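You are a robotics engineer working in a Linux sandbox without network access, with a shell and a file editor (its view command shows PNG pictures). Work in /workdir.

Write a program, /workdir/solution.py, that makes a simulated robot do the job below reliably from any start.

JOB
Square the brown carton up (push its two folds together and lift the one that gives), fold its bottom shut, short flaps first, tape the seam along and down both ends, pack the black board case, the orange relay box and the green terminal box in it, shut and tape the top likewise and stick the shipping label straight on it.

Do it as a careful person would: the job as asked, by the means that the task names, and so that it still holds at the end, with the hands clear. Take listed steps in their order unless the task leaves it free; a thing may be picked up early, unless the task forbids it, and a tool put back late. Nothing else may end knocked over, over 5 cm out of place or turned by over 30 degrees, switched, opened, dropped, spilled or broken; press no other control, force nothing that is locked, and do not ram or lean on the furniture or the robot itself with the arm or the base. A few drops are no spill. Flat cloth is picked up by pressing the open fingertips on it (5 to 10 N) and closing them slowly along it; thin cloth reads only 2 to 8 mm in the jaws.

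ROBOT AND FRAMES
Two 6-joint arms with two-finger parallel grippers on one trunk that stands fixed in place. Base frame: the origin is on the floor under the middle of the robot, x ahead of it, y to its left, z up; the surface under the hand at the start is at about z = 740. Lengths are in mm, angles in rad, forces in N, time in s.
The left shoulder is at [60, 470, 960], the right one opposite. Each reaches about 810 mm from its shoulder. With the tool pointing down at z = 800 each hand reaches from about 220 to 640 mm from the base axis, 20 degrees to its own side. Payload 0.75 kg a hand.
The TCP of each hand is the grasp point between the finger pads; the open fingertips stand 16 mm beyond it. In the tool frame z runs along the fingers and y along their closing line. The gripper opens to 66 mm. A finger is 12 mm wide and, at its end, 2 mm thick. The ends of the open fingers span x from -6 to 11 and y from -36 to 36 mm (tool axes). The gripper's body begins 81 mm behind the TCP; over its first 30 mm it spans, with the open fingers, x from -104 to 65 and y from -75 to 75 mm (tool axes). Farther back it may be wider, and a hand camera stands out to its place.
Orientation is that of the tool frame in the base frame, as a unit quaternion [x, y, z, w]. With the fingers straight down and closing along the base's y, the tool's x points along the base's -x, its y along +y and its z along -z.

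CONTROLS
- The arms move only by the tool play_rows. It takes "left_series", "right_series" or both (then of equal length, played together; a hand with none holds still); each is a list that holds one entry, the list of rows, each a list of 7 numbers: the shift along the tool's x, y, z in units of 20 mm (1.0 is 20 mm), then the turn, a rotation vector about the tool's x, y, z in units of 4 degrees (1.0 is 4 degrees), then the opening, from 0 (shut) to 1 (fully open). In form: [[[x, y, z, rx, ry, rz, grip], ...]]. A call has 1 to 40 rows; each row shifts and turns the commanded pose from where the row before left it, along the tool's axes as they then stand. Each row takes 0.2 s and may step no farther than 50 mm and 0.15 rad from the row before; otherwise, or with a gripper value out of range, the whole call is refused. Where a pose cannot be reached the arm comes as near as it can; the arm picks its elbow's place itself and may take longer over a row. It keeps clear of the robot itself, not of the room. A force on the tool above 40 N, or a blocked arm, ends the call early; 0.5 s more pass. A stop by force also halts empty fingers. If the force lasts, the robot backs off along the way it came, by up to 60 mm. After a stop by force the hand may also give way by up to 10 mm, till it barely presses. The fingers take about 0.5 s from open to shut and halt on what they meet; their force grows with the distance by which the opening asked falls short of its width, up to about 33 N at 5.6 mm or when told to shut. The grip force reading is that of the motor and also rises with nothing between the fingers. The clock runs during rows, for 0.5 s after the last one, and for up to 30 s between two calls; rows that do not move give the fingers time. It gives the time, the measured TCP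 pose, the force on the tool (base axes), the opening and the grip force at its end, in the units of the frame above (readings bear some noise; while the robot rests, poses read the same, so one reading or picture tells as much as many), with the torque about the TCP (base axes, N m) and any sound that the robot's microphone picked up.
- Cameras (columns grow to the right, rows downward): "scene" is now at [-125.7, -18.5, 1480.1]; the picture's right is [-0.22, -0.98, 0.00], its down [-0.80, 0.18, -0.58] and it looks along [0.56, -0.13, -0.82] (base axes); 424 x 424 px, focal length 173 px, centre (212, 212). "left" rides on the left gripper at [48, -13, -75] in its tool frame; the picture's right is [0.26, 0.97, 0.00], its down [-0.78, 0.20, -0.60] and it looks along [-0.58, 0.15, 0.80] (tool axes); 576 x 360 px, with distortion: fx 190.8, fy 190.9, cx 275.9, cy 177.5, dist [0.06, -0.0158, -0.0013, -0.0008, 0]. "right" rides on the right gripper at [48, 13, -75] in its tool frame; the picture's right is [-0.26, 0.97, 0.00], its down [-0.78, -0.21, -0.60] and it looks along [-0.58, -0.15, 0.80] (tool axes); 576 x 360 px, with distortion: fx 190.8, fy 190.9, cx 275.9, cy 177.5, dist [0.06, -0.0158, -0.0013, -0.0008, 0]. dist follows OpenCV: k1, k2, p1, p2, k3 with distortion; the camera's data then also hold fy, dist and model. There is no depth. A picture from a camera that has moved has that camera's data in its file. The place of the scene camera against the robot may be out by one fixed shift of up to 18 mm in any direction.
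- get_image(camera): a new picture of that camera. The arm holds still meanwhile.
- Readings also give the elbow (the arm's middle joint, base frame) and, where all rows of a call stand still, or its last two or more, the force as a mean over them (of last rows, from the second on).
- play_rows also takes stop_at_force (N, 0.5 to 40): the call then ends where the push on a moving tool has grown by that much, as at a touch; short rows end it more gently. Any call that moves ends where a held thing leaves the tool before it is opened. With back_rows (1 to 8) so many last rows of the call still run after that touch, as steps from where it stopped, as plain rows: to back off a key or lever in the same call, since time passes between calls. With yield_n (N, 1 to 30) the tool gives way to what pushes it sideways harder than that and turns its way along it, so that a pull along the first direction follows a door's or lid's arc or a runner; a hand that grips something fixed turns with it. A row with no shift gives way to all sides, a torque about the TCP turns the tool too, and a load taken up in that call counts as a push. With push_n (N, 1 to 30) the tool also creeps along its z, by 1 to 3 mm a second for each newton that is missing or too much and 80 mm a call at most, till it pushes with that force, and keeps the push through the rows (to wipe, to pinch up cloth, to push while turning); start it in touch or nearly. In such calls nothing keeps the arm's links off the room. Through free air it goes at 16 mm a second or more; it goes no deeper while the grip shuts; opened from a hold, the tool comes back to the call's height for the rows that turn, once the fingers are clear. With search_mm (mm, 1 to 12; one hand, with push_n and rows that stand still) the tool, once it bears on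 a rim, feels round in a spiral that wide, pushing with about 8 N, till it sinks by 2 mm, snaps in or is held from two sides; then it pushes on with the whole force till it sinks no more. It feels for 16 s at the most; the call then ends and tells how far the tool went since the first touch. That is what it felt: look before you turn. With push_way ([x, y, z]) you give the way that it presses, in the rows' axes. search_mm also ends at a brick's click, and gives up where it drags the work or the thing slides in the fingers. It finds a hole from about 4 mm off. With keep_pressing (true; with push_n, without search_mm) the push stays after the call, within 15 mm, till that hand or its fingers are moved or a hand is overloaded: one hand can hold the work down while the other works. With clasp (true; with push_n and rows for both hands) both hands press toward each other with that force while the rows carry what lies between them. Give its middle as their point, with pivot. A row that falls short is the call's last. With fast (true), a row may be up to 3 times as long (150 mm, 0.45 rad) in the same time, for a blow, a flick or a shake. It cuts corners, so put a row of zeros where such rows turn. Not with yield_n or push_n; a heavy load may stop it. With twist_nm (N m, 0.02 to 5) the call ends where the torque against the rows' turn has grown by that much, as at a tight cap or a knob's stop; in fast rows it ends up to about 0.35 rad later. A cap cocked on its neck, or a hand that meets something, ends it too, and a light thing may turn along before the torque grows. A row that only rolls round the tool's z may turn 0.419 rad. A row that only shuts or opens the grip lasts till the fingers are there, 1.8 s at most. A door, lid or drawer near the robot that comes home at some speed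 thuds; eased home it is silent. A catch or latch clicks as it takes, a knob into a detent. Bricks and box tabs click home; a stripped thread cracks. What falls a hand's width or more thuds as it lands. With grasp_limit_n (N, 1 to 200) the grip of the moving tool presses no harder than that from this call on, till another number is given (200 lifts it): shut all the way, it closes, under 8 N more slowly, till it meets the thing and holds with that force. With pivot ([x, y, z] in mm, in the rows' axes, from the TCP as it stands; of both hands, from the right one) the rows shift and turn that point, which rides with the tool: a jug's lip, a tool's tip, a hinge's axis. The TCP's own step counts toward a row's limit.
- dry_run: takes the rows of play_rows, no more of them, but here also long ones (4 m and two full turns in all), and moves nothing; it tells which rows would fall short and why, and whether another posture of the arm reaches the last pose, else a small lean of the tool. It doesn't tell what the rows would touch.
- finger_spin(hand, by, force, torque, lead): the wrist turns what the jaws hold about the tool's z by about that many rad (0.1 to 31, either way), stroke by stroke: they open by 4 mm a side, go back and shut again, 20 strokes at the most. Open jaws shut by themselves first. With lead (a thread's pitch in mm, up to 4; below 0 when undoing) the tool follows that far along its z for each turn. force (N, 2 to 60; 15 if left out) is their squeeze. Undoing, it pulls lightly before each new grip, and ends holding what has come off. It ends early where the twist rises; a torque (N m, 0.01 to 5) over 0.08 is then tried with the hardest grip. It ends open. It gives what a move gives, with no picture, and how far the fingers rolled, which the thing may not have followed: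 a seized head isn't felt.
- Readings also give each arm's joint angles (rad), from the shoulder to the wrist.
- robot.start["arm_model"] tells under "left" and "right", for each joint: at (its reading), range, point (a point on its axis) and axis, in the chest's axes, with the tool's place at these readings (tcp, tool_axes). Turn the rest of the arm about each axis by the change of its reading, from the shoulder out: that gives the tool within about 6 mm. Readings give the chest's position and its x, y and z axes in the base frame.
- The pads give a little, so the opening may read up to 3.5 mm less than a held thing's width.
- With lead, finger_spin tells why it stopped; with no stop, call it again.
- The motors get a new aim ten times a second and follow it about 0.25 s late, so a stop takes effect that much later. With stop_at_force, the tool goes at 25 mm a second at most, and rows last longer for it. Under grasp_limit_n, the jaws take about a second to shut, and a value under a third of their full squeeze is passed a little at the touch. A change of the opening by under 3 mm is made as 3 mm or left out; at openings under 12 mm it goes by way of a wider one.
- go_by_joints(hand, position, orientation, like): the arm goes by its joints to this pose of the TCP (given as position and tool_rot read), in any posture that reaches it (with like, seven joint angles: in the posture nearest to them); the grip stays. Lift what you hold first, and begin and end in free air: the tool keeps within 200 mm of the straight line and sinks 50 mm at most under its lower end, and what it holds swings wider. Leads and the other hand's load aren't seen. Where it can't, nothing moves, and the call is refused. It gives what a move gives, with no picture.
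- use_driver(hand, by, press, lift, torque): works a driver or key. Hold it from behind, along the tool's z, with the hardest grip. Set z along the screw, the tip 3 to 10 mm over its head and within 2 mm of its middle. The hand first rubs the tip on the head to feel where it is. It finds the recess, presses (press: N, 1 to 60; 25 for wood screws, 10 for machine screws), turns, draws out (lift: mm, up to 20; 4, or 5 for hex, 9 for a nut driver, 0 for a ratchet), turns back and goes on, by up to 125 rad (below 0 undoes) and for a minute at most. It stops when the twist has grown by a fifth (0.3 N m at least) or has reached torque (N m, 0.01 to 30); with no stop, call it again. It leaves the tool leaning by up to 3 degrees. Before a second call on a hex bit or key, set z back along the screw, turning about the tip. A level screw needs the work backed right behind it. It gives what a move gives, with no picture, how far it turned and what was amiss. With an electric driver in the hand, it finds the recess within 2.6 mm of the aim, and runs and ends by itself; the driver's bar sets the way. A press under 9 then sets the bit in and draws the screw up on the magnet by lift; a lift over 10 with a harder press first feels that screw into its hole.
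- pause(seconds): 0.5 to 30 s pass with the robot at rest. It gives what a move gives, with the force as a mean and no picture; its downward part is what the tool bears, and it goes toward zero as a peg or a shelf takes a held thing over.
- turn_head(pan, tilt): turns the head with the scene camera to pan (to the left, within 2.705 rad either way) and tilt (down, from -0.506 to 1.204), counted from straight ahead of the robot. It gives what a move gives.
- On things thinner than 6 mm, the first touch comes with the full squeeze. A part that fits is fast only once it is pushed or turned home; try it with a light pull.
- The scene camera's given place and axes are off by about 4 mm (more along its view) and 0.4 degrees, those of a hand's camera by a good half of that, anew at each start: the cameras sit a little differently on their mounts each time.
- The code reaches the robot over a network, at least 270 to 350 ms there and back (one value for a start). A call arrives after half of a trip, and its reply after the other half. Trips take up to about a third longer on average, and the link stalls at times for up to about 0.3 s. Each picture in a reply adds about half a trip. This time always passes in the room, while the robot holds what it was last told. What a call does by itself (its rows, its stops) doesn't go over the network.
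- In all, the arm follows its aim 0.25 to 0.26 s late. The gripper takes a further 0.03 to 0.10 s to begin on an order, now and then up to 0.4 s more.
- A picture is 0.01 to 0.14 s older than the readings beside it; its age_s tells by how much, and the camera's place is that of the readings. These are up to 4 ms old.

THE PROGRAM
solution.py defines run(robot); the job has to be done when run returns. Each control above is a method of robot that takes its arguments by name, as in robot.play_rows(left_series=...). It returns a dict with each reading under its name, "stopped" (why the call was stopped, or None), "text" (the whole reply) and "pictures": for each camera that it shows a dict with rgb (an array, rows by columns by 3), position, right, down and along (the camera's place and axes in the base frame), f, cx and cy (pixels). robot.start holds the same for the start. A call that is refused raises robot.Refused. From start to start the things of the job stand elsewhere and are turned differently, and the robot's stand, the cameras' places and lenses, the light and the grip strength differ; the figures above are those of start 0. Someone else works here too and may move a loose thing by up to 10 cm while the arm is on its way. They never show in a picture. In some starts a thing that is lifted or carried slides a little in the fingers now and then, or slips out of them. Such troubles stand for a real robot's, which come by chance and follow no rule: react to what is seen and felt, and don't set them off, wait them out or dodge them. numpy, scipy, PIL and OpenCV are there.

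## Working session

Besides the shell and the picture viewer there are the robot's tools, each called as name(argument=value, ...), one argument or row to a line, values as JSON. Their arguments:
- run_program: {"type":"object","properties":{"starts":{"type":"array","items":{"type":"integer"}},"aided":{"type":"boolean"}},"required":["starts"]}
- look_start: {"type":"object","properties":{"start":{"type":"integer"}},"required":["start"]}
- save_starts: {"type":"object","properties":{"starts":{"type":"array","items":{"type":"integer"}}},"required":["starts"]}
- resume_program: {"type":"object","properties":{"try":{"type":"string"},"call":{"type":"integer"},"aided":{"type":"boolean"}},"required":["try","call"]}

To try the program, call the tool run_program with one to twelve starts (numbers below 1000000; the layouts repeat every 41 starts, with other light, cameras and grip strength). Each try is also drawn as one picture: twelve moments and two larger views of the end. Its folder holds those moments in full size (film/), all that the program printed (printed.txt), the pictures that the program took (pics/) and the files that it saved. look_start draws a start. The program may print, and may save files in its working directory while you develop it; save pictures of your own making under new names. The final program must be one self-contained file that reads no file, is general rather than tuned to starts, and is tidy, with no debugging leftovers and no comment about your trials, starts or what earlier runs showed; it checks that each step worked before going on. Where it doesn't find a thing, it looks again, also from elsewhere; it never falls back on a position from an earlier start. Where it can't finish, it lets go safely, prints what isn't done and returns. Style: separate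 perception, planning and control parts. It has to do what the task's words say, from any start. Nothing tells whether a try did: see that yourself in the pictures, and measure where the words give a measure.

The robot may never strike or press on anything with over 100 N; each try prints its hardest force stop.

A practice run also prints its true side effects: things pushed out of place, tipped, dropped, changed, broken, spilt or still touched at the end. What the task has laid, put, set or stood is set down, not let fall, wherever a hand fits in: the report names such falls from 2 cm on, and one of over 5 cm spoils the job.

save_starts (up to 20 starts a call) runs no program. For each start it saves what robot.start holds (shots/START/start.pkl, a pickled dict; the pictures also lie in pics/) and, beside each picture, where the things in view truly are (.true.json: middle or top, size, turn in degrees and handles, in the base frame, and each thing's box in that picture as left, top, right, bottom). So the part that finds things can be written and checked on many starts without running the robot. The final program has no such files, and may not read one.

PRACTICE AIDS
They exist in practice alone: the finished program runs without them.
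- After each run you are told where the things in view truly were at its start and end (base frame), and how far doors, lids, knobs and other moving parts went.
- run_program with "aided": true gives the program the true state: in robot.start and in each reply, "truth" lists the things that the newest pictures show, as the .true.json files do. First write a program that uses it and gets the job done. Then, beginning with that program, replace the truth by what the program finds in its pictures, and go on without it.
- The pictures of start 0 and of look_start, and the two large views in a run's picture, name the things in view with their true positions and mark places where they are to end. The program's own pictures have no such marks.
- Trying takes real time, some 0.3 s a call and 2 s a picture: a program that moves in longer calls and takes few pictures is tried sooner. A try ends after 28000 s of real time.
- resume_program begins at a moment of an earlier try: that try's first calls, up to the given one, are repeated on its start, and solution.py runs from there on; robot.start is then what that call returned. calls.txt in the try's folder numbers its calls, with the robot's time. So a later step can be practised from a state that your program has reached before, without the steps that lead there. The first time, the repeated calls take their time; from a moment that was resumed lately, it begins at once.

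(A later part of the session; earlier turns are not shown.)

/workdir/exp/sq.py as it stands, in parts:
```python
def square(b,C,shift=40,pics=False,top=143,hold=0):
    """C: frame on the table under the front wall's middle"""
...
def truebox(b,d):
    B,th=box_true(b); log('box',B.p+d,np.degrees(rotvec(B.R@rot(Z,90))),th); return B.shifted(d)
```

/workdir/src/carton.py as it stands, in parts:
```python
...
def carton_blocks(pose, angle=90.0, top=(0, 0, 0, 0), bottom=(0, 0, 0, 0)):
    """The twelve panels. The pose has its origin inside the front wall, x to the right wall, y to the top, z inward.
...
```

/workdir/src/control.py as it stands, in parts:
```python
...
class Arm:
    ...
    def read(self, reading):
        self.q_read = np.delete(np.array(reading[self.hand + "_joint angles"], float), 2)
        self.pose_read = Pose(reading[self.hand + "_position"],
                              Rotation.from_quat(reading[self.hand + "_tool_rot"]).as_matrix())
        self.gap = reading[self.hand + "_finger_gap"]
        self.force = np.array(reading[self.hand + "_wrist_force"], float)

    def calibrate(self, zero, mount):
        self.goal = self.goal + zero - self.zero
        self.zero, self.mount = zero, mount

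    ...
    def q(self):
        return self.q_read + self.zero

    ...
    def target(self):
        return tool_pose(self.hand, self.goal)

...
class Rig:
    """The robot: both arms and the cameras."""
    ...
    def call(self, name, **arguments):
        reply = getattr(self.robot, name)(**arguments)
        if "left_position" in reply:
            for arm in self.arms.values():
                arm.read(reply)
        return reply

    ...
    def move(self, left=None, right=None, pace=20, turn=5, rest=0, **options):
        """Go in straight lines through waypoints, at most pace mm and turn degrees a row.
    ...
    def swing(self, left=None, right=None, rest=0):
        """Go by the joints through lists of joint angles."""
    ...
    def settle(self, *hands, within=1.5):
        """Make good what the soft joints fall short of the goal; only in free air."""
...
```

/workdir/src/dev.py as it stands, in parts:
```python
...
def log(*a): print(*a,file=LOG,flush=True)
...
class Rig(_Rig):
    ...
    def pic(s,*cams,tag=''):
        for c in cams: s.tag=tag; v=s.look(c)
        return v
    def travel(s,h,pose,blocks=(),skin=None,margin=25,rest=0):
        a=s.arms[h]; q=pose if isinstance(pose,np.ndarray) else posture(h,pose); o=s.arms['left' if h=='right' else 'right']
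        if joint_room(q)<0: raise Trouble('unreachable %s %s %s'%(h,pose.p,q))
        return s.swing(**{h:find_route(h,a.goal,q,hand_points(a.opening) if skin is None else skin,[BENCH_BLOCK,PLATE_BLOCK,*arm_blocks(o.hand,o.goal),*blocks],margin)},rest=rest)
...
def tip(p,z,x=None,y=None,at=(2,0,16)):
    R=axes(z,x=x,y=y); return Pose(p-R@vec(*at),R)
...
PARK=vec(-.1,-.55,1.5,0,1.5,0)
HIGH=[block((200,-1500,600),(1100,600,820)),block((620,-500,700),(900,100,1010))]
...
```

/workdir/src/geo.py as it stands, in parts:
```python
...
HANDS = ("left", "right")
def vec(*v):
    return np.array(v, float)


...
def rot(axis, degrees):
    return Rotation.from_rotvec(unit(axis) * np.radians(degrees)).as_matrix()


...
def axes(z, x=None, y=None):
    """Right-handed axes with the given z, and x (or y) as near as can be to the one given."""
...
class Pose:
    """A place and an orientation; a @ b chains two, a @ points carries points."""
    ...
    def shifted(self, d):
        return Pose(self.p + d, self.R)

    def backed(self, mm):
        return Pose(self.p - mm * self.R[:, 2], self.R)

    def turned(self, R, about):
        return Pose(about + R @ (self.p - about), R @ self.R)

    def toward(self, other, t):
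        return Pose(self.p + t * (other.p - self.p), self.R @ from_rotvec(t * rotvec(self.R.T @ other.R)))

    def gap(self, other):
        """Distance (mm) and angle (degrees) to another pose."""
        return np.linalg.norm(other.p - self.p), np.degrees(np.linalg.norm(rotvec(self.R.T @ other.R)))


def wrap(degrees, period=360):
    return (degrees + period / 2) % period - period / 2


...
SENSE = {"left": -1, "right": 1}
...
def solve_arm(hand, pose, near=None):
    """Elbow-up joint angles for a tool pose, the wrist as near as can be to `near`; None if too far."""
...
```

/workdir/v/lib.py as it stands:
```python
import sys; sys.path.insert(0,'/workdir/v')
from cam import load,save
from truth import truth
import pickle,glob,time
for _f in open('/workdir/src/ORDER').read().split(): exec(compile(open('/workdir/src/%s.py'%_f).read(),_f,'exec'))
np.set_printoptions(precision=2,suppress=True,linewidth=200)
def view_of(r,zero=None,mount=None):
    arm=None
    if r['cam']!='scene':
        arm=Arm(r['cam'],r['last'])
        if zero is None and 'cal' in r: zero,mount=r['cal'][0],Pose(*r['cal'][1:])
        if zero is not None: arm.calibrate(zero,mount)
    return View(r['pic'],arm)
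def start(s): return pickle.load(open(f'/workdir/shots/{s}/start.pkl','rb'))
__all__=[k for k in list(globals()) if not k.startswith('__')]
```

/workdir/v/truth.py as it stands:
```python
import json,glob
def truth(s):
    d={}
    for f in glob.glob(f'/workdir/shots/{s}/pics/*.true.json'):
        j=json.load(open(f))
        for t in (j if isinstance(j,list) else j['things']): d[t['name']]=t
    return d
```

```bash
cd /workdir && ./lg 10 020_start34; ./lg 10 020_start17; python3 v/show.py 020_start17 3 0.7
```

```text
20:08:48
runs/020_start34
#10 L(315 -27 758) e(-1 -1 1)0 F(-6 22 2) R(341 -379 811) e(-2 -1 -2)1 F(2 -15 -5)  Lw=13.7 |carton (326 -145 742) y-85 t0 
#11 L(316 -33 757) e(-1 -1 -1)0 F(-9 21 2) R(342 -377 837) e(-1 -1 -0)1 F(0 -10 -5)  Lw=24.2 |carton (328 -151 742) y-85 t0 
#12 L(319 -54 758) e(1 -1 -1)0 F(1 0 2) R(341 -340 904) e(1 -2 1)1 F(0 -3 -4)  Lw=60.0 |carton (331 -174 743) y-85 t1 
#13 L(314 38 780) e(3 -2 1)0 F(6 -8 -6) R(328 -208 910) e(-2 2 1)1 F(-5 -4 3)  Lw=115.8 |carton (331 -183 742) y-85 t0 
#14 L(310 77 784) e(2 -2 1)1 F(6 -6 -7) R(326 -166 882) e(-1 2 2)0 F(-6 -8 7)  Lw=135.0 |carton (332 -181 742) y-85 t0 
#15  Lw=135.0 |carton (332 -180 742) y-85 t0 
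#16  Lw=135.0 
#17  Lw=135.0 |carton (333 -179 742) y-85 t0 
#18 pic scene 
#19 R(337 -303 921) e(-0 -1 0)1 F(8 3 -3)  Lw=78.7 Rw=78.7 |carton (332 -180 742) y-85 t0 
#20 L(308 84 843) e(0 -1 0)0 F(3 -4 -6) R(338 -315 959) e(-0 -2 -1)1 F(1 2 -6)  Lw=78.7 Rw=78.7 
#21 pic scene 
box [ 327.5 -196.3  817.1] [0.  0.  5.1] 78.7
#22 L(314 -33 886) e(1 -1 1)0 F(-6 6 3) g40.0 R(340 -361 884) e(-3 -0 -1)1 F(-7 2 3) g40.0  Lw=78.7 
#23 L(313 -34 857) e(0 -1 1)0 F(-4 5 5) g40.0 R(340 -361 855) e(-2 -1 -0)1 F(-4 0 5) g40.0  Lw=78.7 
#24 L(312 -33 854) e(-0 -1 -1)0 F(0 -0 2) g40.0 R(343 -360 853) e(0 0 -2)0 F(2 -1 4) g40.0  Lw=78.7 
#25 R(341 -360 856) e(-2 0 1)0 F(6 -2 -7) g40.0  Lw=78.7 
#26 L(314 -33 856) e(2 0 1)0 F(4 -4 -7) g40.0 R(343 -359 856) e(0 1 1)1 F(-5 1 4) g40.0  Lw=78.7 
#27 L(317 -66 855) e(1 2 -0)0 F(-6 9 4) g40.0 R(341 -326 856) e(2 -1 1)1 F(5 -3 -6) g40.0  Lw=81.5 |carton (333 -179 742) y-84 t0 
#28 L(312 -70 856) e(-4 -2 1)0 F(-4 8 4) g40.0 R(338 -321 857) e(-2 4 2)0 F(7 -4 -8) g40.0  Lw=71.4 |carton (333 -178 758) y-84 t8 
#29 L(312 -71 873) e(-4 -4 5)1 F(2 -1 -6) g40.0 R(336 -321 868) e(-3 4 -0)1 F(5 -1 -7) g40.0  Lw=68.3 |carton (333 -167 756) y-84 t7 
#30 L(369 -53 923) e(-7 -4 1)1 F(-8 9 2) g40.1 R(385 -301 919) e(-2 5 1)1 F(-5 -2 3) g40.0  Lw=67.6 |carton (375 -163 783) y-86 t17 
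#31 pic scene 
#32 L(419 -34 887) e(-2 -5 11)2 F(-1 5 7) g39.0 R(426 -296 879) e(4 -5 3)1 F(3 -7 4) g40.2  FT=4 Lw=73.1 |carton (402 -157 766) y-78 t12 
#33 pic scene 
#34 L(421 -35 879) e(-1 -6 15)2 F(-7 13 13) g38.3 R(429 -299 868) e(7 -8 4)2 F(-5 -10 6) g40.2  FT=4 Lw=75.3 |carton (403 -157 760) y-77 t9 
#35 L(425 -31 873) e(3 -2 9)1 F(-0 2 4) g39.6 R(428 -298 866) e(6 -7 2)1 F(-3 -3 4) g40.0  FT=3 Lw=75.9 |carton (406 -155 759) y-79 t9 
#36 L(422 -1 866) e(-0 -2 2)0 F(7 -6 -9) g40.0 R(422 -320 866) e(-0 1 2)1 F(-3 1 5) g40.0  Lw=81.0 |carton (407 -143 742) y-79 t0 
#37 pic scene 
box [ 403.4 -156.2  817.7] [ 0.  0. 11.] 81.0
#38 L(422 2 936) e(0 1 2)1 F(7 -6 -9) g40.0 R(421 -321 936) e(-1 0 2)0 F(7 -0 -8) g40.0  Lw=81.0 
#39 L(374 -6 926) e(-0 1 1)0 F(1 0 -6) R(433 -306 927) e(0 -0 1)0 F(4 -1 -5)  Lw=81.0 
#40 L(386 -63 915) e(0 2 1)1 F(-9 10 -0) R(421 -248 916) e(-0 -0 1)0 F(1 -0 -5)  Lw=81.0 
#41 L(377 -22 930) e(-0 -1 4)1 F(9 -9 -5) R(428 -290 928) e(-1 0 1)0 F(-9 0 2)  Lw=81.0 
#42 L(389 -81 885) e(1 -1 4)1 F(-10 13 0) R(421 -232 885) e(3 0 4)1 F(-3 -3 4)  Lw=52.9 |carton (393 -82 742) y-76 t0 
#43 pic scene 
#44 L(383 -50 926) e(1 0 2)1 F(10 -11 -4) R(423 -262 926) e(-1 0 2)0 F(-1 1 2)  Lw=60.3 |carton (393 -81 742) y-76 t0 
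#45 L(388 -67 868) e(2 -1 2)1 F(-12 16 -1) R(422 -248 868) e(1 -2 2)1 F(-7 -4 3)  Lw=43.1 |carton (386 -60 742) y-76 t0 
#46 pic scene 
#47  Lw=43.0 |carton (386 -60 742) y-75 t0 
#48 L(384 -51 928) e(1 -1 3)0 F(10 -11 -3) R(424 -262 925) e(-0 1 1)1 F(0 1 4)  Lw=57.9 |carton (385 -59 742) y-76 t0 
#49  Lw=57.9 
#50 pic scene 
20:08:48
runs/020_start17
#10 L(424 -16 758) e(-0 -2 1)1 F(-3 18 3) R(427 -370 778) e(-1 1 -1)1 F(3 -15 -6)  Lw=2.0 |carton (424 -134 742) y-90 t0 
#11 L(424 -15 757) e(-1 -2 -0)1 F(-2 19 3) R(426 -370 792) e(-2 0 -2)1 F(5 -16 -8)  Lw=7.2 |carton (424 -135 742) y-90 t0 
#12 L(423 -15 757) e(-2 -2 -0)1 F(-8 24 2) R(425 -366 810) e(-2 0 -2)0 F(-0 -13 -6)  Lw=14.1 |carton (423 -135 742) y-90 t0 
#13 L(424 -20 757) e(-1 -0 -0)1 F(-11 23 3) R(427 -363 836) e(0 1 -1)1 F(1 -9 -5)  Lw=24.7 |carton (424 -140 742) y-90 t0 
#14 L(424 -42 758) e(-1 -2 -0)0 F(6 -2 -2) R(427 -326 903) e(-0 0 -0)1 F(2 -4 -4)  Lw=60.8 |carton (424 -165 743) y-90 t1 
#15 L(425 51 780) e(1 -1 1)0 F(9 -8 -8) R(423 -193 908) e(-3 5 -2)1 F(-6 -4 4)  Lw=117.0 |carton (423 -175 742) y-89 t0 
#16 L(425 107 783) e(1 -2 1)0 F(8 -6 -6) R(434 -142 880) e(8 0 17)2 F(-10 -11 23) g64.9  Lw=135.0 |carton (432 -160 742) y-90 t0 
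#17 pic scene 
#18 R(427 -269 924) e(0 0 0)1 F(9 3 -2)  Lw=85.6 Rw=85.6 |carton (421 -171 742) y-89 t0 
#19 L(425 98 842) e(1 0 -0)0 F(0 0 -7) R(426 -302 958) e(-1 -0 -2)0 F(2 1 -6)  Lw=85.0 Rw=85.0 |carton (421 -171 742) y-90 t0 
#20 pic scene 
box [ 419.6 -174.6  818.3] [0.  0.  0.6] 85.0
#21 L(420 -10 887) e(2 -0 0)1 F(-8 6 3) g40.1 R(421 -339 885) e(-0 -0 -1)1 F(-6 1 2) g40.1  Lw=85.0 
#22 L(420 -11 858) e(2 -1 1)1 F(-5 5 4) g40.1 R(422 -339 856) e(1 -0 -0)1 F(-4 1 4) g40.1  Lw=85.0 
#23 L(417 -10 855) e(-1 -0 -2)0 F(-2 0 3) g40.1  Lw=85.0 
#24 L(418 -9 857) e(-0 1 0)1 F(5 -5 -8) g40.1  Lw=85.0 
#25 L(421 -44 856) e(3 1 -1)0 F(-8 9 4) g40.1 R(420 -305 855) e(-0 -1 -2)1 F(8 -2 -6) g40.1  Lw=85.2 |carton (421 -169 742) y-90 t0 
#26 L(420 -45 857) e(1 -0 0)0 F(-7 12 4) g40.1 R(419 -304 855) e(-2 0 -2)1 F(2 -6 -6) g40.1  Lw=85.0 |carton (420 -168 742) y-90 t0 
#27 L(411 -53 873) e(-7 -8 5)1 F(5 -4 -6) g40.1 R(415 -298 866) e(-5 6 -3)1 F(4 -1 -7) g40.1  Lw=63.9 |carton (422 -147 760) y-89 t10 
#28 L(418 -47 922) e(-9 -9 2)1 F(2 -1 5) g40.1 R(423 -288 918) e(-6 9 -2)1 F(0 -1 3) g40.1  Lw=77.9 |carton (417 -150 756) y-92 t8 
#29 pic scene 
#30 L(435 -33 919) e(13 -4 43)6 F(9 -4 18) g36.0 R(418 -284 874) e(-4 6 -2)1 F(2 -3 3) g39.8  Lw=87.8 |carton (417 -151 742) y-92 t0 
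#31 pic scene 
#32 L(436 -34 918) e(14 -5 54)7 F(-4 9 30) g36.0 R(419 -285 870) e(-3 6 6)2 F(-7 -6 15) g41.1  Lw=87.4 |carton (416 -151 742) y-92 t0 
#33 L(435 -35 918) e(13 -6 54)7 F(-4 4 29) g36.0 R(422 -289 865) e(0 1 1)1 F(-0 0 4) g40.1  Lw=87.1 
#34 L(437 -2 916) e(15 -3 52)7 F(4 -4 18) g36.0 R(420 -320 863) e(-2 1 -1)0 F(-3 1 4) g40.1  Lw=99.6 
#35 pic scene 
box [ 415.  -135.6  817.5] [ 0.   0.  -2.3] 99.6
#36 L(424 2 934) e(2 1 -0)1 F(7 -8 -8) g40.1 R(420 -321 932) e(-2 -0 -2)0 F(6 1 -9) g40.1  Lw=85.6 |carton (416 -151 742) y-91 t0 
#37 L(422 18 925) e(1 1 -1)0 F(2 -1 -6) R(407 -289 923) e(-2 -1 -2)1 F(9 -1 -4)  Lw=85.2 
#38 R(409 -288 926) e(0 0 0)0 F(-7 0 0)  Lw=85.2 
#39 L(421 15 928) e(-0 -1 2)0 F(4 -4 -4)  Lw=85.2 
#40 L(421 17 924) e(-0 1 -2)0 F(-8 5 2)  Lw=85.2 
#41 L(419 -40 910) e(0 2 -4)1 F(-10 10 1) R(413 -228 916) e(2 1 1)0 F(-7 -3 0)  Lw=85.2 
#42 L(420 1 925) e(-1 -0 -1)0 F(9 -11 -3) R(410 -272 926) e(0 0 0)0 F(0 1 3)  Lw=85.1 
#43 L(431 -54 906) e(12 4 25)4 F(12 -12 0) R(431 -225 912) e(19 -12 31)5 F(2 2 -2)  Lw=77.7 |carton (427 -144 742) y-93 t0 stopped in row 15 (right hand): the force on the tool passed its limit
#44 pic scene 
#45 L(422 -24 940) e(2 3 16)1 F(12 -11 -3) R(414 -244 935) e(3 -1 11)1 F(9 2 -4)  Lw=77.9 |carton (426 -143 742) y-93 t0 
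#46 L(423 -41 880) e(4 3 14)1 F(-12 15 -2) R(418 -229 878) e(7 -2 12)2 F(-8 -4 2)  Lw=49.3 |carton (429 -93 742) y-92 t0 
#47 pic scene 
#48  Lw=49.3 
#49 L(421 -25 940) e(2 2 16)2 F(12 -11 -2) R(414 -244 936) e(3 0 11)1 F(8 2 -4)  Lw=53.9 |carton (429 -91 742) y-92 t0 
#50  Lw=53.9 
#51 pic scene 
020_start17 8
```

View /workdir/v/a.png

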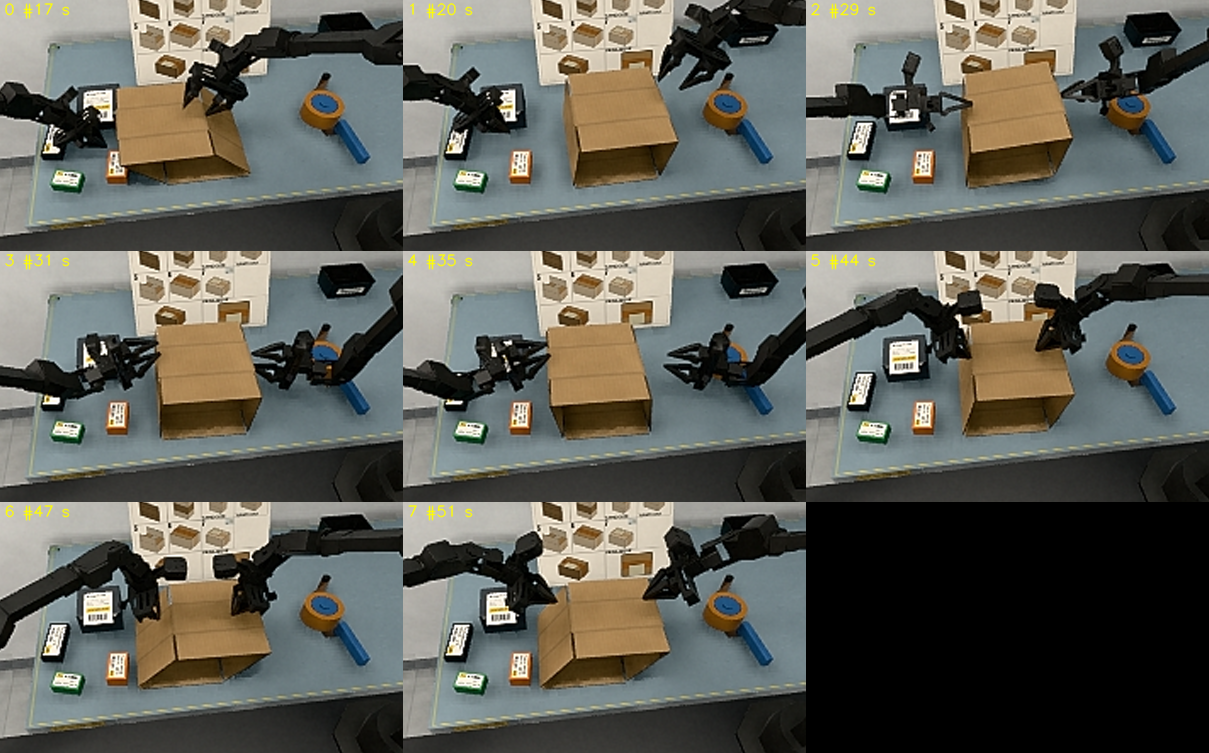

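```bash
cd /workdir && cat >> exp/sq.py <<'E'
def standup2(b,B,spot,az=55):
    """B box frame lying; left hand pinches the back bottom flap"""
    a=np.radians(az); z=vec(np.sin(a),np.cos(a),0); grip=Pose(vec(-45,-124+20,76.6)-16*z,axes(z,x=-Y))
    P=B@grip
    b.move(right=b.right.target.shifted(vec(0,-80,60)))
    b.travel('left',P.shifted(-45*B.R[:,1]).backed(20),carton_blocks(B@Pose((0,0,-75)))+HIGH,margin=20); b.move(left=30); b.settle('left'); b.pic('left')
    b.move(left=P,pace=8); b.settle('left'); b.move(left=0,rest=3)
    end=Pose((*spot[:2],740+124),rot(Z,spot[2])@rot(X,-90))
    def at(u,up):
        Q=B.toward(end,u); a=np.radians(90*u); Q.p[2]=740+up+124*np.sin(a)+78.2*np.cos(a)
        sag=(48*np.cos(a)+75*np.sin(a))/75*8*min(1,up/12)
        return Q@grip.turned(rot(X,-sag),vec(0,-48,76.6))
    b.move(left=at(0,20),pace=6)
    for us in ((.1,.2,.3,.4,.5),(.6,.7,.8,.9,1)): b.move(left=[at(u,20) for u in us],pace=12); b.pic('scene')
    b.move(left=[at(1,12),at(1,0)],pace=4); b.move(left=30,rest=2); b.move(left=b.left.target.shifted(50*Z),pace=10)
    return end
E
cat > exp/e14.py <<'E'
exec(open('/workdir/exp/sq.py').read())
def run(robot):
    b=Rig(robot); p=calibrate(b); b.swing(left=[PARK],right=[PARK])
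    d=np.r_[p[:2]-b.T['brown carton']['centre'][:2],0]; s17=p[0]>400
    square(b,Pose((*p[:2],740),rot(Z,p[2])),pics=True,top=143 if s17 else 135,hold=0 if s17 else 3)
    B=truebox(b,d); standup2(b,B,(375,-140,-90)); b.pic('scene'); B=truebox(b,d)
    if B.R[2,1]>-.95: return
    c=B.p+44.4*Z
    def T(h,phi,r):
        n=-SENSE[h]*B.R[:,0]; a=np.radians(phi); t=np.radians(np.interp(phi,[0,90,130],[55,30,18]))
        u=n*np.sin(a)+Z*np.cos(a); w=-n*np.cos(a)+Z*np.sin(a)
        return tip(c-n*111.6+r*u+w*4,n*np.sin(t)-Z*np.cos(t),x=-n),0
    both=lambda l:{h:[T(h,*x) for x in l] for h in HANDS}
    for h in HANDS: b.travel(h,T(h,-25,60)[0],carton_blocks(B@Pose((0,0,-75)))+HIGH)
    b.move(**both([(-25,60)])); b.settle(*HANDS)
    b.move(**both([(0,55),(20,52),(40,48)]),pace=8); b.move(**both([(20,52),(0,55),(-10,55)]),pace=8)
    b.move(**both([(20,52),(40,48),(60,45),(75,42),(90,40)]),pace=8); b.pic('scene'); b.move(**both([(70,45),(45,50),(20,52)]),pace=8)
    b.move(**both([(40,48),(60,45),(75,38),(90,32),(110,28),(125,26)]),pace=6); b.pic('scene'); b.call('pause',seconds=5); b.move(**both([(100,30),(70,45),(45,50),(20,52)]),pace=8)
    b.call('pause',seconds=10); b.pic('scene')
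E
./mk exp/e14.py 020_start17 20
```

```text
20:10:38
```

resume_program(
  try="020_start17",
  call=20,
  aided=true,
)

```text
start 17: the program crashed; ended at 88 s after 14 calls; force stops 0; side effects: sp carton back bottom is still touched; picture: runs/021_start17/film.png
truly, at the start (base frame, mm): brown carton middle [425.0, -135.0, 742.0], turned -90.0 degrees; black board case middle [479.0, 236.0, 753.0], turned 173.0 degrees; brown carton inside top [383.0, -135.0, 818.0], turned -90.0 degrees; orange relay box middle [367.0, 69.0, 757.0], turned 174.0 degrees; green terminal box middle [341.0, 196.0, 755.0], turned 75.0 degrees; shipping label middle [535.0, 110.0, 815.0], turned -90.0 degrees; brown carton back bottom flap middle [339.0, -285.0, 751.0], turned to 0.0 degrees (shut 90.0, open 0.0); brown carton front bottom flap middle [339.0, -135.0, 742.0], turned to 0.0 degrees (shut 90.0, open 0.0); brown carton back wall middle [425.0, -285.0, 751.0], turned to 178.0 degrees (shut 90.0, open 0.0); brown carton left bottom flap middle [343.0, -100.0, 748.0], turned to 0.0 degrees (shut 90.0, open 0.0); brown carton left wall middle [425.0, -100.0, 748.0], turned to 2.0 degrees (shut 90.0, open 0.0); brown carton back top flap middle [511.0, -285.0, 751.0], turned to 0.0 degrees (shut 90.0, open 0.0); brown carton front top flap middle [511.0, -135.0, 742.0], turned to 0.0 degrees (shut 90.0, open 0.0); brown carton left top flap middle [507.0, -100.0, 748.0], turned to 0.0 degrees (shut 90.0, open 0.0); label feeder middle [561.0, 110.0, 777.0], turned -90.0 degrees; blue tape gun middle [449.0, -533.0, 769.0], turned 5.0 degrees
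truly, at the end (base frame, mm): brown carton middle [408.0, -167.0, 755.0], turned -90.0 degrees; black board case middle [479.0, 236.0, 753.0], turned 173.0 degrees; orange relay box middle [367.0, 69.0, 757.0], turned 174.0 degrees; shipping label middle [535.0, 110.0, 815.0], turned -90.0 degrees; brown carton back bottom flap middle [338.0, -191.0, 915.0], turned to 0.4 degrees (shut 90.0, open 0.0); brown carton left bottom flap middle [335.0, -67.0, 841.0], turned to 0.0 degrees (shut 90.0, open 0.0); brown carton back wall middle [424.0, -192.0, 906.0], turned to 99.2 degrees (shut 90.0, open 0.0); brown carton left wall middle [417.0, -68.0, 832.0], turned to 80.8 degrees (shut 90.0, open 0.0); brown carton front bottom flap middle [322.0, -167.0, 765.0], turned to 0.1 degrees (shut 90.0, open 0.0); brown carton right bottom flap middle [333.0, -291.0, 838.0], turned to -0.0 degrees (shut 90.0, open 0.0); brown carton right wall middle [415.0, -291.0, 830.0], turned to 80.8 degrees (shut 90.0, open 0.0); brown carton back top flap middle [510.0, -193.0, 897.0], turned to 0.0 degrees (shut 90.0, open 0.0); brown carton left top flap middle [499.0, -68.0, 823.0], turned to 0.0 degrees (shut 90.0, open 0.0); brown carton right top flap middle [497.0, -292.0, 821.0], turned to -0.0 degrees (shut 90.0, open 0.0); brown carton front top flap middle [494.0, -168.0, 746.0], turned to 0.2 degrees (shut 90.0, open 0.0); blue tape gun middle [449.0, -533.0, 769.0], turned 5.0 degrees
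truly, parts that move: brown carton back bottom flap turns from 90 (shut) to 0 (open) degrees: 0 at the start, 0 to 0.4 on the way, 0.4 at the end; brown carton front bottom flap turns from 90 (shut) to 0 (open) degrees: 0 at the start, 0 to 0.1 on the way, 0.1 at the end; brown carton back wall turns from 90 (shut) to 0 (open) degrees: 178 at the start, 45 to 178 on the way, 99.2 at the end; brown carton left bottom flap turns from 90 (shut) to 0 (open) degrees: 0 at the start, 0 to 0 on the way, 0 at the end; brown carton left wall turns from 90 (shut) to 0 (open) degrees: 2 at the start, 2 to 135 on the way, 80.8 at the end; brown carton back top flap turns from 90 (shut) to 0 (open) degrees: 0 at the start, 0 to 0 on the way, 0 at the end; brown carton front top flap turns from 90 (shut) to 0 (open) degrees: 0 at the start, 0 to 0.2 on the way, 0.2 at the end; brown carton left top flap turns from 90 (shut) to 0 (open) degrees: 0 at the start, 0 to 0 on the way, 0 at the end
Traceback (most recent call last):
  File "solution.py", line 862, in run
    def run(robot): _run(Replay(robot,'020_start17',20))
                    ~~~~^^^^^^^^^^^^^^^^^^^^^^^^^^^^^^^^
  File "solution.py", line 846, in run
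    B=truebox(b,d); standup2(b,B,(375,-140,-90)); b.pic('scene'); B=truebox(b,d)
                    ~~~~~~~~^^^^^^^^^^^^^^^^^^^^
  File "<string>", line 63, in standup2
  File "solution.py", line 342, in move
    raise Trouble("the %s arm cannot reach %s" % (hand, pose.p.round()))
<run_path>.Trouble: the left arm cannot reach [ 361. -103. 1032.]
```

```bash
cd /workdir && ./lg 20; python3 v/show.py last 3 0.7 2:
```

```text
20:12:18
runs/021_start17
#20 pic scene 
box [ 419.6 -174.6  818.3] [0.  0.  0.6] 85.0
#21 R(426 -383 1018) e(-1 -1 -3)0 F(2 1 -5)  Lw=85.0 
#22 L(446 123 897) e(197 224 2)111 F(1 -2 3)  Lw=85.0 
#23 L(250 -102 893) e(0 -1 -2)1 F(0 -2 3)  Lw=82.4 |carton (421 -171 742) y-89 t0 
#24 L(249 -102 892) e(0 -1 -3)1 F(-1 1 4) g29.9  Lw=82.4 
#25 L(251 -101 895) e(2 1 0)1 F(2 -8 -9) g29.9  Lw=82.4 
#26 L(249 -102 897) e(-0 -0 2)0 F(1 -7 -7) g29.9  Lw=82.4 
#27 L(249 -101 893) e(-0 0 -2)0 F(-1 1 4) g29.9  Lw=82.4 
#28 pic left 
#29 L(305 -118 893) e(-0 -0 -2)0 F(-4 9 4) g29.9  Lw=81.3 Rw=81.3 |carton (423 -171 742) y-90 t0 
#30 L(308 -118 896) e(2 -1 1)0 F(-0 -1 -7) g29.9  Lw=81.1 Rw=81.1 |carton (424 -171 742) y-91 t0 
#31 L(307 -117 896) e(1 1 1)0 F(4 -12 -8) g29.9  Lw=81.1 Rw=81.1 |carton (424 -170 742) y-91 t0 
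#32 L(306 -117 896) e(-0 0 1)0 F(-2 8 4) g29.9  Lw=81.1 Rw=81.1 
#33 L(305 -118 893) e(-1 0 -2)0 F(-2 9 5) g2.4  Lw=81.1 Rw=81.1 |carton (423 -170 742) y-91 t0 
#34 L(306 -117 917) e(-0 1 -4)1 F(4 -9 -9) g2.4  Lw=80.8 Rw=80.8 |carton (408 -167 755) y-90 t6 
last 3
```

```bash
cd /workdir && cat >> src/plan.py <<'E'


def follow(hand, poses, first=None):
    """Joint angles along a list of poses, for each way of holding the wrist, and the room (rad) that each leaves."""
    fine = [poses[0]] + [a.toward(b, share) for a, b in zip(poses, poses[1:])
                         for count in [int(max(a.gap(b)[0] / 40, a.gap(b)[1] / 8)) + 1]
                         for share in np.arange(1, count + 1) / count]
    options = []
    for near in [first] if first is not None else (vec(0, 0, 0, 0, 1, 0), vec(0, 0, 0, np.pi, -1, np.pi)):
        path = [solve_arm(hand, fine[0], near)]
        if path[0] is not None and first is None:
            if path[0][4] * near[4] < 0:
                path[0][3:] = path[0][3] + np.pi, -path[0][4], path[0][5] + np.pi
            path[0][[3, 5]] = wrap(path[0][[3, 5]], 2 * np.pi)
        for pose in fine[1:]:
            if path[-1] is not None:
                path.append(solve_arm(hand, pose, path[-1]))
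        room = min(map(joint_room, path))
        if room > 0:
            room = min(room, min(abs(q[4]) for q in path) - 0.1)
        options.append((room, path))
    return max(options, key=lambda option: option[0])
E
cd v; cat > t7.py <<'E'
from lib import *
B=Pose((420,-174,818),rot(Z,-90))
for h,az,sx in (('left',55,-1),('left',55,1),('left',35,-1),('left',35,1),('right',-55,-1),('right',-55,1),('right',-40,-1),('right',-40,1)):
    a=np.radians(az); z=vec(np.sin(a),np.cos(a),0); grip=Pose(vec(-45*np.sign(az),-124+20,76.6)-16*z,axes(z,x=sx*Y))
    end=Pose((375,-140,864),rot(Z,-90)@rot(X,-90))
    def at(u,up=20):
        Q=B.toward(end,u); a=np.radians(90*u); Q.p[2]=740+up+124*np.sin(a)+78.2*np.cos(a); return Q@grip
    room,path=follow(h,[at(u) for u in np.linspace(0,1,5)]); print(h,az,sx,round(room,2),*[path[i] for i in (0,len(path)//2,-1)])
E
python3 t7.py
```

```text
left 55 -1 -0.05 [ 1.27  0.74  1.69 -2.74  0.9  -1.83] [ 1.05  0.43  1.44 -2.72 -0.13 -1.33] [ 0.78  0.77  0.87 -2.31 -0.91 -1.12]
left 55 1 -0.05 [ 1.27  0.74  1.69 -2.74  0.9   1.31] [ 1.05  0.43  1.44 -2.72 -0.13  1.81] [ 0.78  0.77  0.87 -2.31 -0.91  2.02]
left 35 -1 -1.0 [ 1.41  0.83  1.49 -2.16  1.03 -2.23] [ 1.17  0.51  1.18 -0.57  0.61 -3.47] None
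left 35 1 -1.0 [ 1.41  0.83  1.49 -2.16  1.03  0.91] [ 1.17  0.51  1.18 -0.57  0.61 -0.33] None
right -55 -1 0.3 [ 0.51  0.39  2.81  2.69  1.63 -1.6 ] [ 0.38 -0.24  2.32  1.54  0.66  0.38] [0.27 0.25 1.74 1.07 1.12 1.35]
right -55 1 0.21 [ 0.51  0.39  2.81 -0.45 -1.63 -1.6 ] [ 0.38 -0.24  2.32 -1.6  -0.66  0.38] [ 0.27  0.25  1.74 -2.07 -1.12  1.35]
right -40 -1 -1.75 [ 0.89  0.4   2.83  0.19 -1.66  1.59] [ 0.57 -0.32  2.29 -2.22 -0.32  4.22] [ 0.36  0.24  1.61 -2.41 -1.13  4.8 ]
right -40 1 0.07 [ 0.89  0.4   2.83  0.19 -1.66 -1.55] [ 0.57 -0.32  2.29 -2.22 -0.32  1.08] [ 0.36  0.24  1.61 -2.41 -1.13  1.66]
```

```bash
cd /workdir && python3 - <<'E'
s=open('exp/sq.py').read()
a=s.index('def standup2')
s=s[:a]+'''def standup2(b,B,spot,th):
    """B box frame lying; right hand pinches the back bottom flap"""
    a=np.radians(-52); z=vec(np.sin(a),np.cos(a),0); grip=Pose(vec(25+75*np.cos(np.radians(th)),-124+17,75*np.sin(np.radians(th))+1.6)-16*z,axes(z,x=-Y))
    P=B@grip
    end=Pose((*spot[:2],740+124),rot(Z,spot[2])@rot(X,-90))
    def at(u,up):
        Q=B.toward(end,u); a=np.radians(90*u); Q.p[2]=740+up+124*np.sin(a)+78.2*np.cos(a)
        sag=(48*np.cos(a)+75*np.sin(a))/75*6*min(1,up/12)
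        return Q@grip.turned(rot(X,-sag),vec(0,-48,76.6))
    pre=P.shifted(-20*B.R[:,1]).backed(20)
    room,path=follow('right',[pre,P]+[at(u,20) for u in np.linspace(0,1,5)]); log(room,path[0])
    b.move(left=b.left.target.shifted(vec(0,80,60)),right=30)
    b.travel('right',path[0],carton_blocks(B@Pose((0,0,-75)),th)+HIGH,margin=30); b.settle('right'); b.pic('right')
    b.move(right=P,pace=8); b.settle('right'); b.move(right=0,rest=3)
    b.move(right=at(0,20),pace=6)
    for us in ((.1,.2,.3,.4,.5),(.6,.7,.8,.9,1)): b.move(right=[at(u,20) for u in us],pace=12); b.pic('scene')
    b.move(right=[at(1,12),at(1,0)],pace=4); b.move(right=30,rest=2); b.move(right=b.right.target.shifted(50*Z),pace=10)
    return end
'''
open('exp/sq.py','w').write(s)
E
sed -i 's/standup2(b,B,(375,-140,-90))/standup2(b,B,(375,-140,-90),85)/' exp/e14.py; ./mk exp/e14.py 020_start17 20
```

```text
20:13:28
```

resume_program(
  try="020_start17",
  call=20,
  aided=true,
)

```text
start 17: the program ran to its end; ended at 143 s after 33 calls; force stops 0; side effects: sp carton front bottom is still touched; sp carton left bottom is still touched; sp carton back bottom is still touched; sp carton right bottom is still touched; picture: runs/022_start17/film.png
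truly, at the start (base frame, mm): brown carton middle [425.0, -135.0, 742.0], turned -90.0 degrees; black board case middle [479.0, 236.0, 753.0], turned 173.0 degrees; brown carton inside top [383.0, -135.0, 818.0], turned -90.0 degrees; orange relay box middle [367.0, 69.0, 757.0], turned 174.0 degrees; green terminal box middle [341.0, 196.0, 755.0], turned 75.0 degrees; shipping label middle [535.0, 110.0, 815.0], turned -90.0 degrees; brown carton back bottom flap middle [339.0, -285.0, 751.0], turned to 0.0 degrees (shut 90.0, open 0.0); brown carton front bottom flap middle [339.0, -135.0, 742.0], turned to 0.0 degrees (shut 90.0, open 0.0); brown carton back wall middle [425.0, -285.0, 751.0], turned to 178.0 degrees (shut 90.0, open 0.0); brown carton left bottom flap middle [343.0, -100.0, 748.0], turned to 0.0 degrees (shut 90.0, open 0.0); brown carton left wall middle [425.0, -100.0, 748.0], turned to 2.0 degrees (shut 90.0, open 0.0); brown carton back top flap middle [511.0, -285.0, 751.0], turned to 0.0 degrees (shut 90.0, open 0.0); brown carton front top flap middle [511.0, -135.0, 742.0], turned to 0.0 degrees (shut 90.0, open 0.0); brown carton left top flap middle [507.0, -100.0, 748.0], turned to 0.0 degrees (shut 90.0, open 0.0); label feeder middle [561.0, 110.0, 777.0], turned -90.0 degrees; blue tape gun middle [449.0, -533.0, 769.0], turned 5.0 degrees
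truly, at the end (base frame, mm): brown carton middle [303.0, -158.0, 885.0], turned -50.0 degrees; black board case middle [479.0, 236.0, 753.0], turned 173.0 degrees; brown carton inside top [361.0, -109.0, 928.0], turned -50.0 degrees; orange relay box middle [367.0, 69.0, 757.0], turned 174.0 degrees; green terminal box middle [341.0, 196.0, 755.0], turned 75.0 degrees; shipping label middle [535.0, 110.0, 815.0], turned -90.0 degrees; brown carton right bottom flap middle [448.0, -229.0, 969.0], turned to 1.3 degrees (shut 90.0, open 0.0); brown carton left bottom flap middle [306.0, -58.0, 967.0], turned to 1.3 degrees (shut 90.0, open 0.0); brown carton left wall middle [307.0, -57.0, 885.0], turned to 60.8 degrees (shut 90.0, open 0.0); brown carton back bottom flap middle [452.0, -127.0, 973.0], turned to -1.2 degrees (shut 90.0, open 0.0); brown carton right wall middle [449.0, -229.0, 886.0], turned to 60.8 degrees (shut 90.0, open 0.0); brown carton front bottom flap middle [301.0, -159.0, 971.0], turned to -1.2 degrees (shut 90.0, open 0.0); brown carton back wall middle [453.0, -128.0, 887.0], turned to 119.2 degrees (shut 90.0, open 0.0); brown carton left top flap middle [308.0, -57.0, 803.0], turned to 0.0 degrees (shut 90.0, open 0.0); brown carton right top flap middle [450.0, -229.0, 804.0], turned to -0.0 degrees (shut 90.0, open 0.0); brown carton back top flap middle [454.0, -127.0, 801.0], turned to 0.4 degrees (shut 90.0, open 0.0)
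truly, parts that move: brown carton back bottom flap turns from 90 (shut) to 0 (open) degrees: 0 at the start, -1.8 to 0.5 on the way, -1.2 at the end; brown carton front bottom flap turns from 90 (shut) to 0 (open) degrees: 0 at the start, -1.3 to 0.1 on the way, -1.2 at the end; brown carton back wall turns from 90 (shut) to 0 (open) degrees: 178 at the start, 95 to 178 on the way, 119.2 at the end; brown carton left bottom flap turns from 90 (shut) to 0 (open) degrees: 0 at the start, 0 to 3 on the way, 1.3 at the end; brown carton left wall turns from 90 (shut) to 0 (open) degrees: 2 at the start, 2 to 85 on the way, 60.8 at the end; brown carton back top flap turns from 90 (shut) to 0 (open) degrees: 0 at the start, -0.2 to 1.6 on the way, 0.4 at the end; brown carton front top flap turns from 90 (shut) to 0 (open) degrees: 0 at the start, -0.2 to 0.2 on the way, -0.2 at the end; brown carton left top flap turns from 90 (shut) to 0 (open) degrees: 0 at the start, 0 to 0 on the way, 0 at the end
```

```bash
cd /workdir && ./lg 20; python3 v/show.py last 3 0.7 2:
```

```text
20:15:18
runs/022_start17
#20 pic scene 
box [ 419.6 -174.6  818.3] [0.  0.  0.6] 85.0
0.14281716580352954 [ 0.7  0.6  2.9  2.9  1.9 -1.6]
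#21 L(424 175 903) e(0 -2 1)1 F(10 -4 -4) R(426 -303 959) e(-0 -1 -1)1 F(3 1 -5) g29.9  Lw=85.0 Rw=85.0 
#22 R(278 -228 914) e(7 8 20)7 F(3 3 6) g29.9  Lw=85.0 Rw=85.0 right hand out of reach, approached as far as the arm can: row 23 (row 23: the arm would meet the robot's body; short by 12.0 mm and 0.052 rad) 
#23 pic right 
#24 R(303 -223 897) e(0 -3 2)0 F(-4 -3 -9) g29.9  Lw=83.5 Rw=83.5 |carton (427 -173 742) y-87 t0 
#25 R(303 -219 892) e(-0 1 -2)0 F(-0 -1 8) g29.9  Lw=83.5 Rw=83.5 
#26 R(303 -220 896) e(-0 -1 1)0 F(-0 -0 -13) g29.9  Lw=83.5 Rw=83.5 
#27 R(303 -220 895) e(-0 -1 1)0 F(1 -0 -6) g2.4  Lw=83.5 Rw=83.5 |carton (425 -174 743) y-87 t0 
#28 R(303 -222 919) e(-0 -2 -1)1 F(2 1 -14) g2.4  Lw=83.5 Rw=83.5 |carton (412 -177 757) y-87 t6 
#29 R(375 -204 1048) e(-0 -3 2)1 F(-7 -2 -2) g2.4  Lw=83.5 Rw=83.5 |carton (331 -157 858) y-89 t52 
#30 pic scene 
#31 R(458 -186 1004) e(-0 -2 4)2 F(-8 -1 -2) g2.4  Lw=83.5 Rw=83.5 |carton (301 -138 889) y-91 t92 
#32 pic scene 
#33 R(453 -184 990) e(2 0 9)1 F(9 3 1) g2.4  Lw=83.5 Rw=83.5 |carton (302 -136 868) y-91 t90 
#34 R(453 -184 990) e(1 0 9)1 F(-1 -1 -1) g30.6  Lw=83.3 Rw=83.3 |carton (302 -133 864) y-91 t90 
#35 R(450 -185 1035) e(-1 -1 5)1 F(3 2 -5) g30.6  Lw=83.3 Rw=83.3 
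#36 pic scene 
box [ 376.4 -140.4  864. ] [ 0.9 90.  -0.9] 83.3
#37 L(381 12 972) e(2 -0 -0)1 F(-4 6 1)  Lw=83.3 Rw=83.3 
#38 R(374 -295 975) e(1 -2 3)1 F(1 -1 4) g30.6  Lw=83.3 Rw=83.3 
#39 L(381 11 972) e(2 -2 0)1 F(-3 4 1) R(374 -294 975) e(1 -1 3)1 F(-1 -0 2)  Lw=83.3 Rw=83.3 
#40 L(378 11 971) e(-1 -1 -0)0 F(-5 4 0) R(373 -293 972) e(-1 -0 -0)0 F(-6 0 -1)  Lw=83.3 Rw=83.3 
#41 L(381 13 973) e(1 1 1)0 F(1 -1 3)  Lw=83.3 Rw=83.3 
#42 L(381 13 971) e(1 1 -1)0 F(2 -2 3)  Lw=83.3 Rw=83.3 
#43 L(381 -44 959) e(3 3 -1)1 F(-9 12 -1) R(375 -236 960) e(1 -2 -0)0 F(-6 -4 1)  LB=3 Lw=46.9 RB=2 Rw=46.9 |carton (317 -131 864) y-59 t90 
#44 L(379 -4 973) e(-1 -1 0)0 F(9 -9 -3) R(373 -278 972) e(-1 -1 -0)0 F(1 1 3)  Lw=66.7 Rw=66.7 |carton (315 -177 864) y-59 t90 
#45 L(381 -61 928) e(3 2 1)1 F(-10 15 -1) R(375 -219 927) e(1 -1 0)0 F(-6 -4 0)  Lw=38.0 Rw=38.0 |carton (305 -131 864) y-48 t90 
#46 pic scene 
#47 L(379 -32 970) e(1 -0 -1)1 F(11 -11 -2) R(374 -250 970) e(-1 -1 -1)1 F(8 2 -1)  Lw=60.9 Rw=60.9 |carton (303 -157 872) y-49 t89 
#48 L(383 -51 924) e(4 -2 11)1 F(-7 11 6) R(378 -226 924) e(3 6 12)2 F(-7 -3 14)  Lw=44.0 Rw=44.0 |carton (305 -138 864) y-47 t90 
#49 pic scene 
#50  Lw=44.0 Rw=44.0 
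#51 L(379 -33 968) e(0 -1 -2)0 F(12 -11 -2) R(373 -250 970) e(-1 -1 -1)0 F(9 3 -3)  Lw=60.3 Rw=60.3 |carton (303 -159 887) y-50 t89 
#52  Lw=60.8 Rw=60.8 |carton (303 -158 884) y-50 t89 
#53 pic scene 
last 9
```

View /workdir/v/a.png

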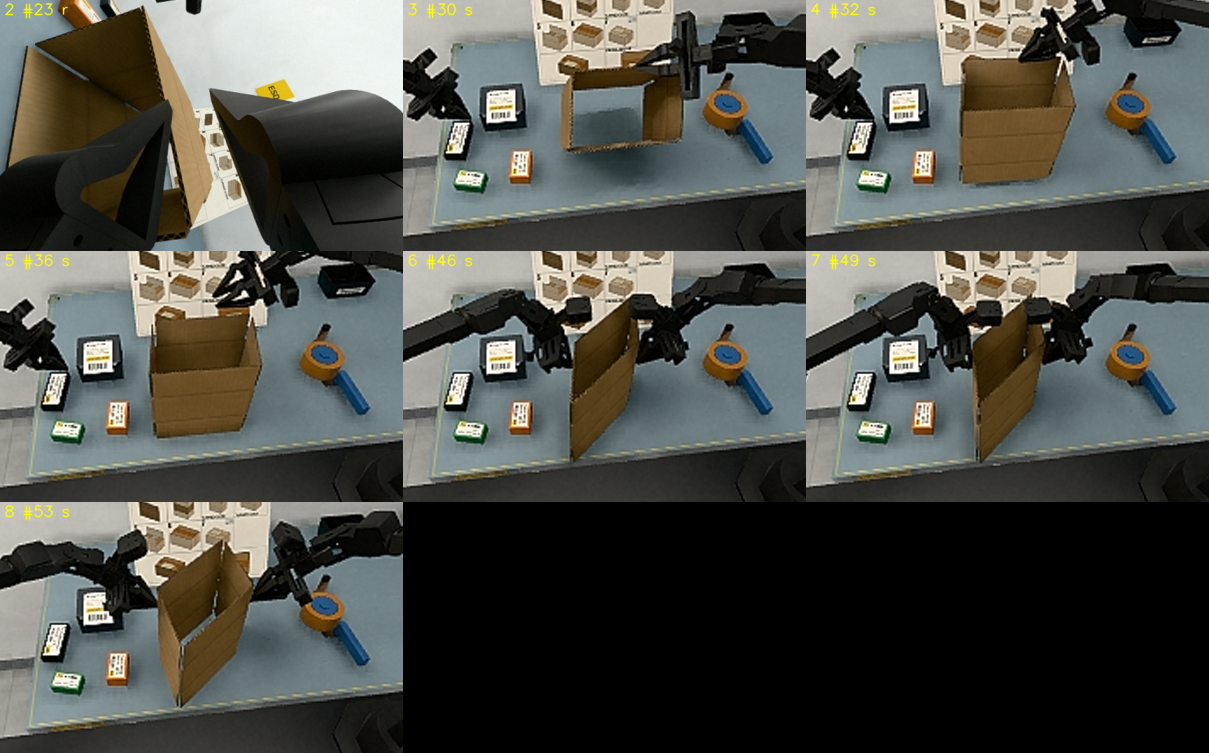

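```bash
cd /workdir && python3 - <<'E'
s=open('exp/sq.py').read()
s=s.replace("def standup2(b,B,spot,th):","def standup2(b,B,spot,th,let=True):")
s=s.replace("pace=4); b.move(right=30,rest=2)","pace=4)\n    if not let: return end\n    b.move(right=30,rest=2)")
open('exp/sq.py','w').write(s)
E
cat > exp/e15.py <<'E'
exec(open('/workdir/exp/sq.py').read())
def run(robot):
    b=Rig(robot); p=calibrate(b); b.swing(left=[PARK],right=[PARK])
    d=np.r_[p[:2]-b.T['brown carton']['centre'][:2],0]; s17=p[0]>400
    square(b,Pose((*p[:2],740),rot(Z,p[2])),pics=True,top=143 if s17 else 135,hold=0 if s17 else 3)
    B=truebox(b,d); standup2(b,B,(375,-140,-90),85,False); B=truebox(b,d)
    c=B.p+44.4*Z+B.R[:,0]*9; c[2]=908.4
    def T(h,phi,r,off):
        n=-SENSE[h]*B.R[:,0]; a=np.radians(phi); t=np.radians(np.interp(phi,[0,90,130],[45,25,18]))
        u=n*np.sin(a)+Z*np.cos(a); w=-n*np.cos(a)+Z*np.sin(a)
        return tip(c+off*B.R[:,2]-n*111.6+r*u+w*6,n*np.sin(t)-Z*np.cos(t),x=-n),0
    h='left'
    b.travel(h,T(h,-25,65,35)[0],carton_blocks(B@Pose((0,0,-75)))+HIGH); b.move(left=0); b.settle(h)
    for x in ((0,65,35),(5,65,35),(10,65,35),(20,65,35),(30,62,30),(15,65,30),(0,65,30),(-10,65,30),(45,60,20),(60,55,10),(75,50,0),(90,45,0)): b.move(left=T(h,*x),pace=6)
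    b.pic('scene')
    for x in ((75,50,0),(60,55,0),(45,60,0),(20,60,0),(60,50,0),(90,35,0),(105,30,0),(120,28,0),(130,28,0)): b.move(left=T(h,*x),pace=6)
    b.pic('scene')
    for x in ((100,35,0),(75,50,0),(45,60,0)): b.move(left=T(h,*x),pace=6)
    b.pic('scene','left')
E
./mk exp/e15.py 022_start17 33
```

```text
20:16:46
```

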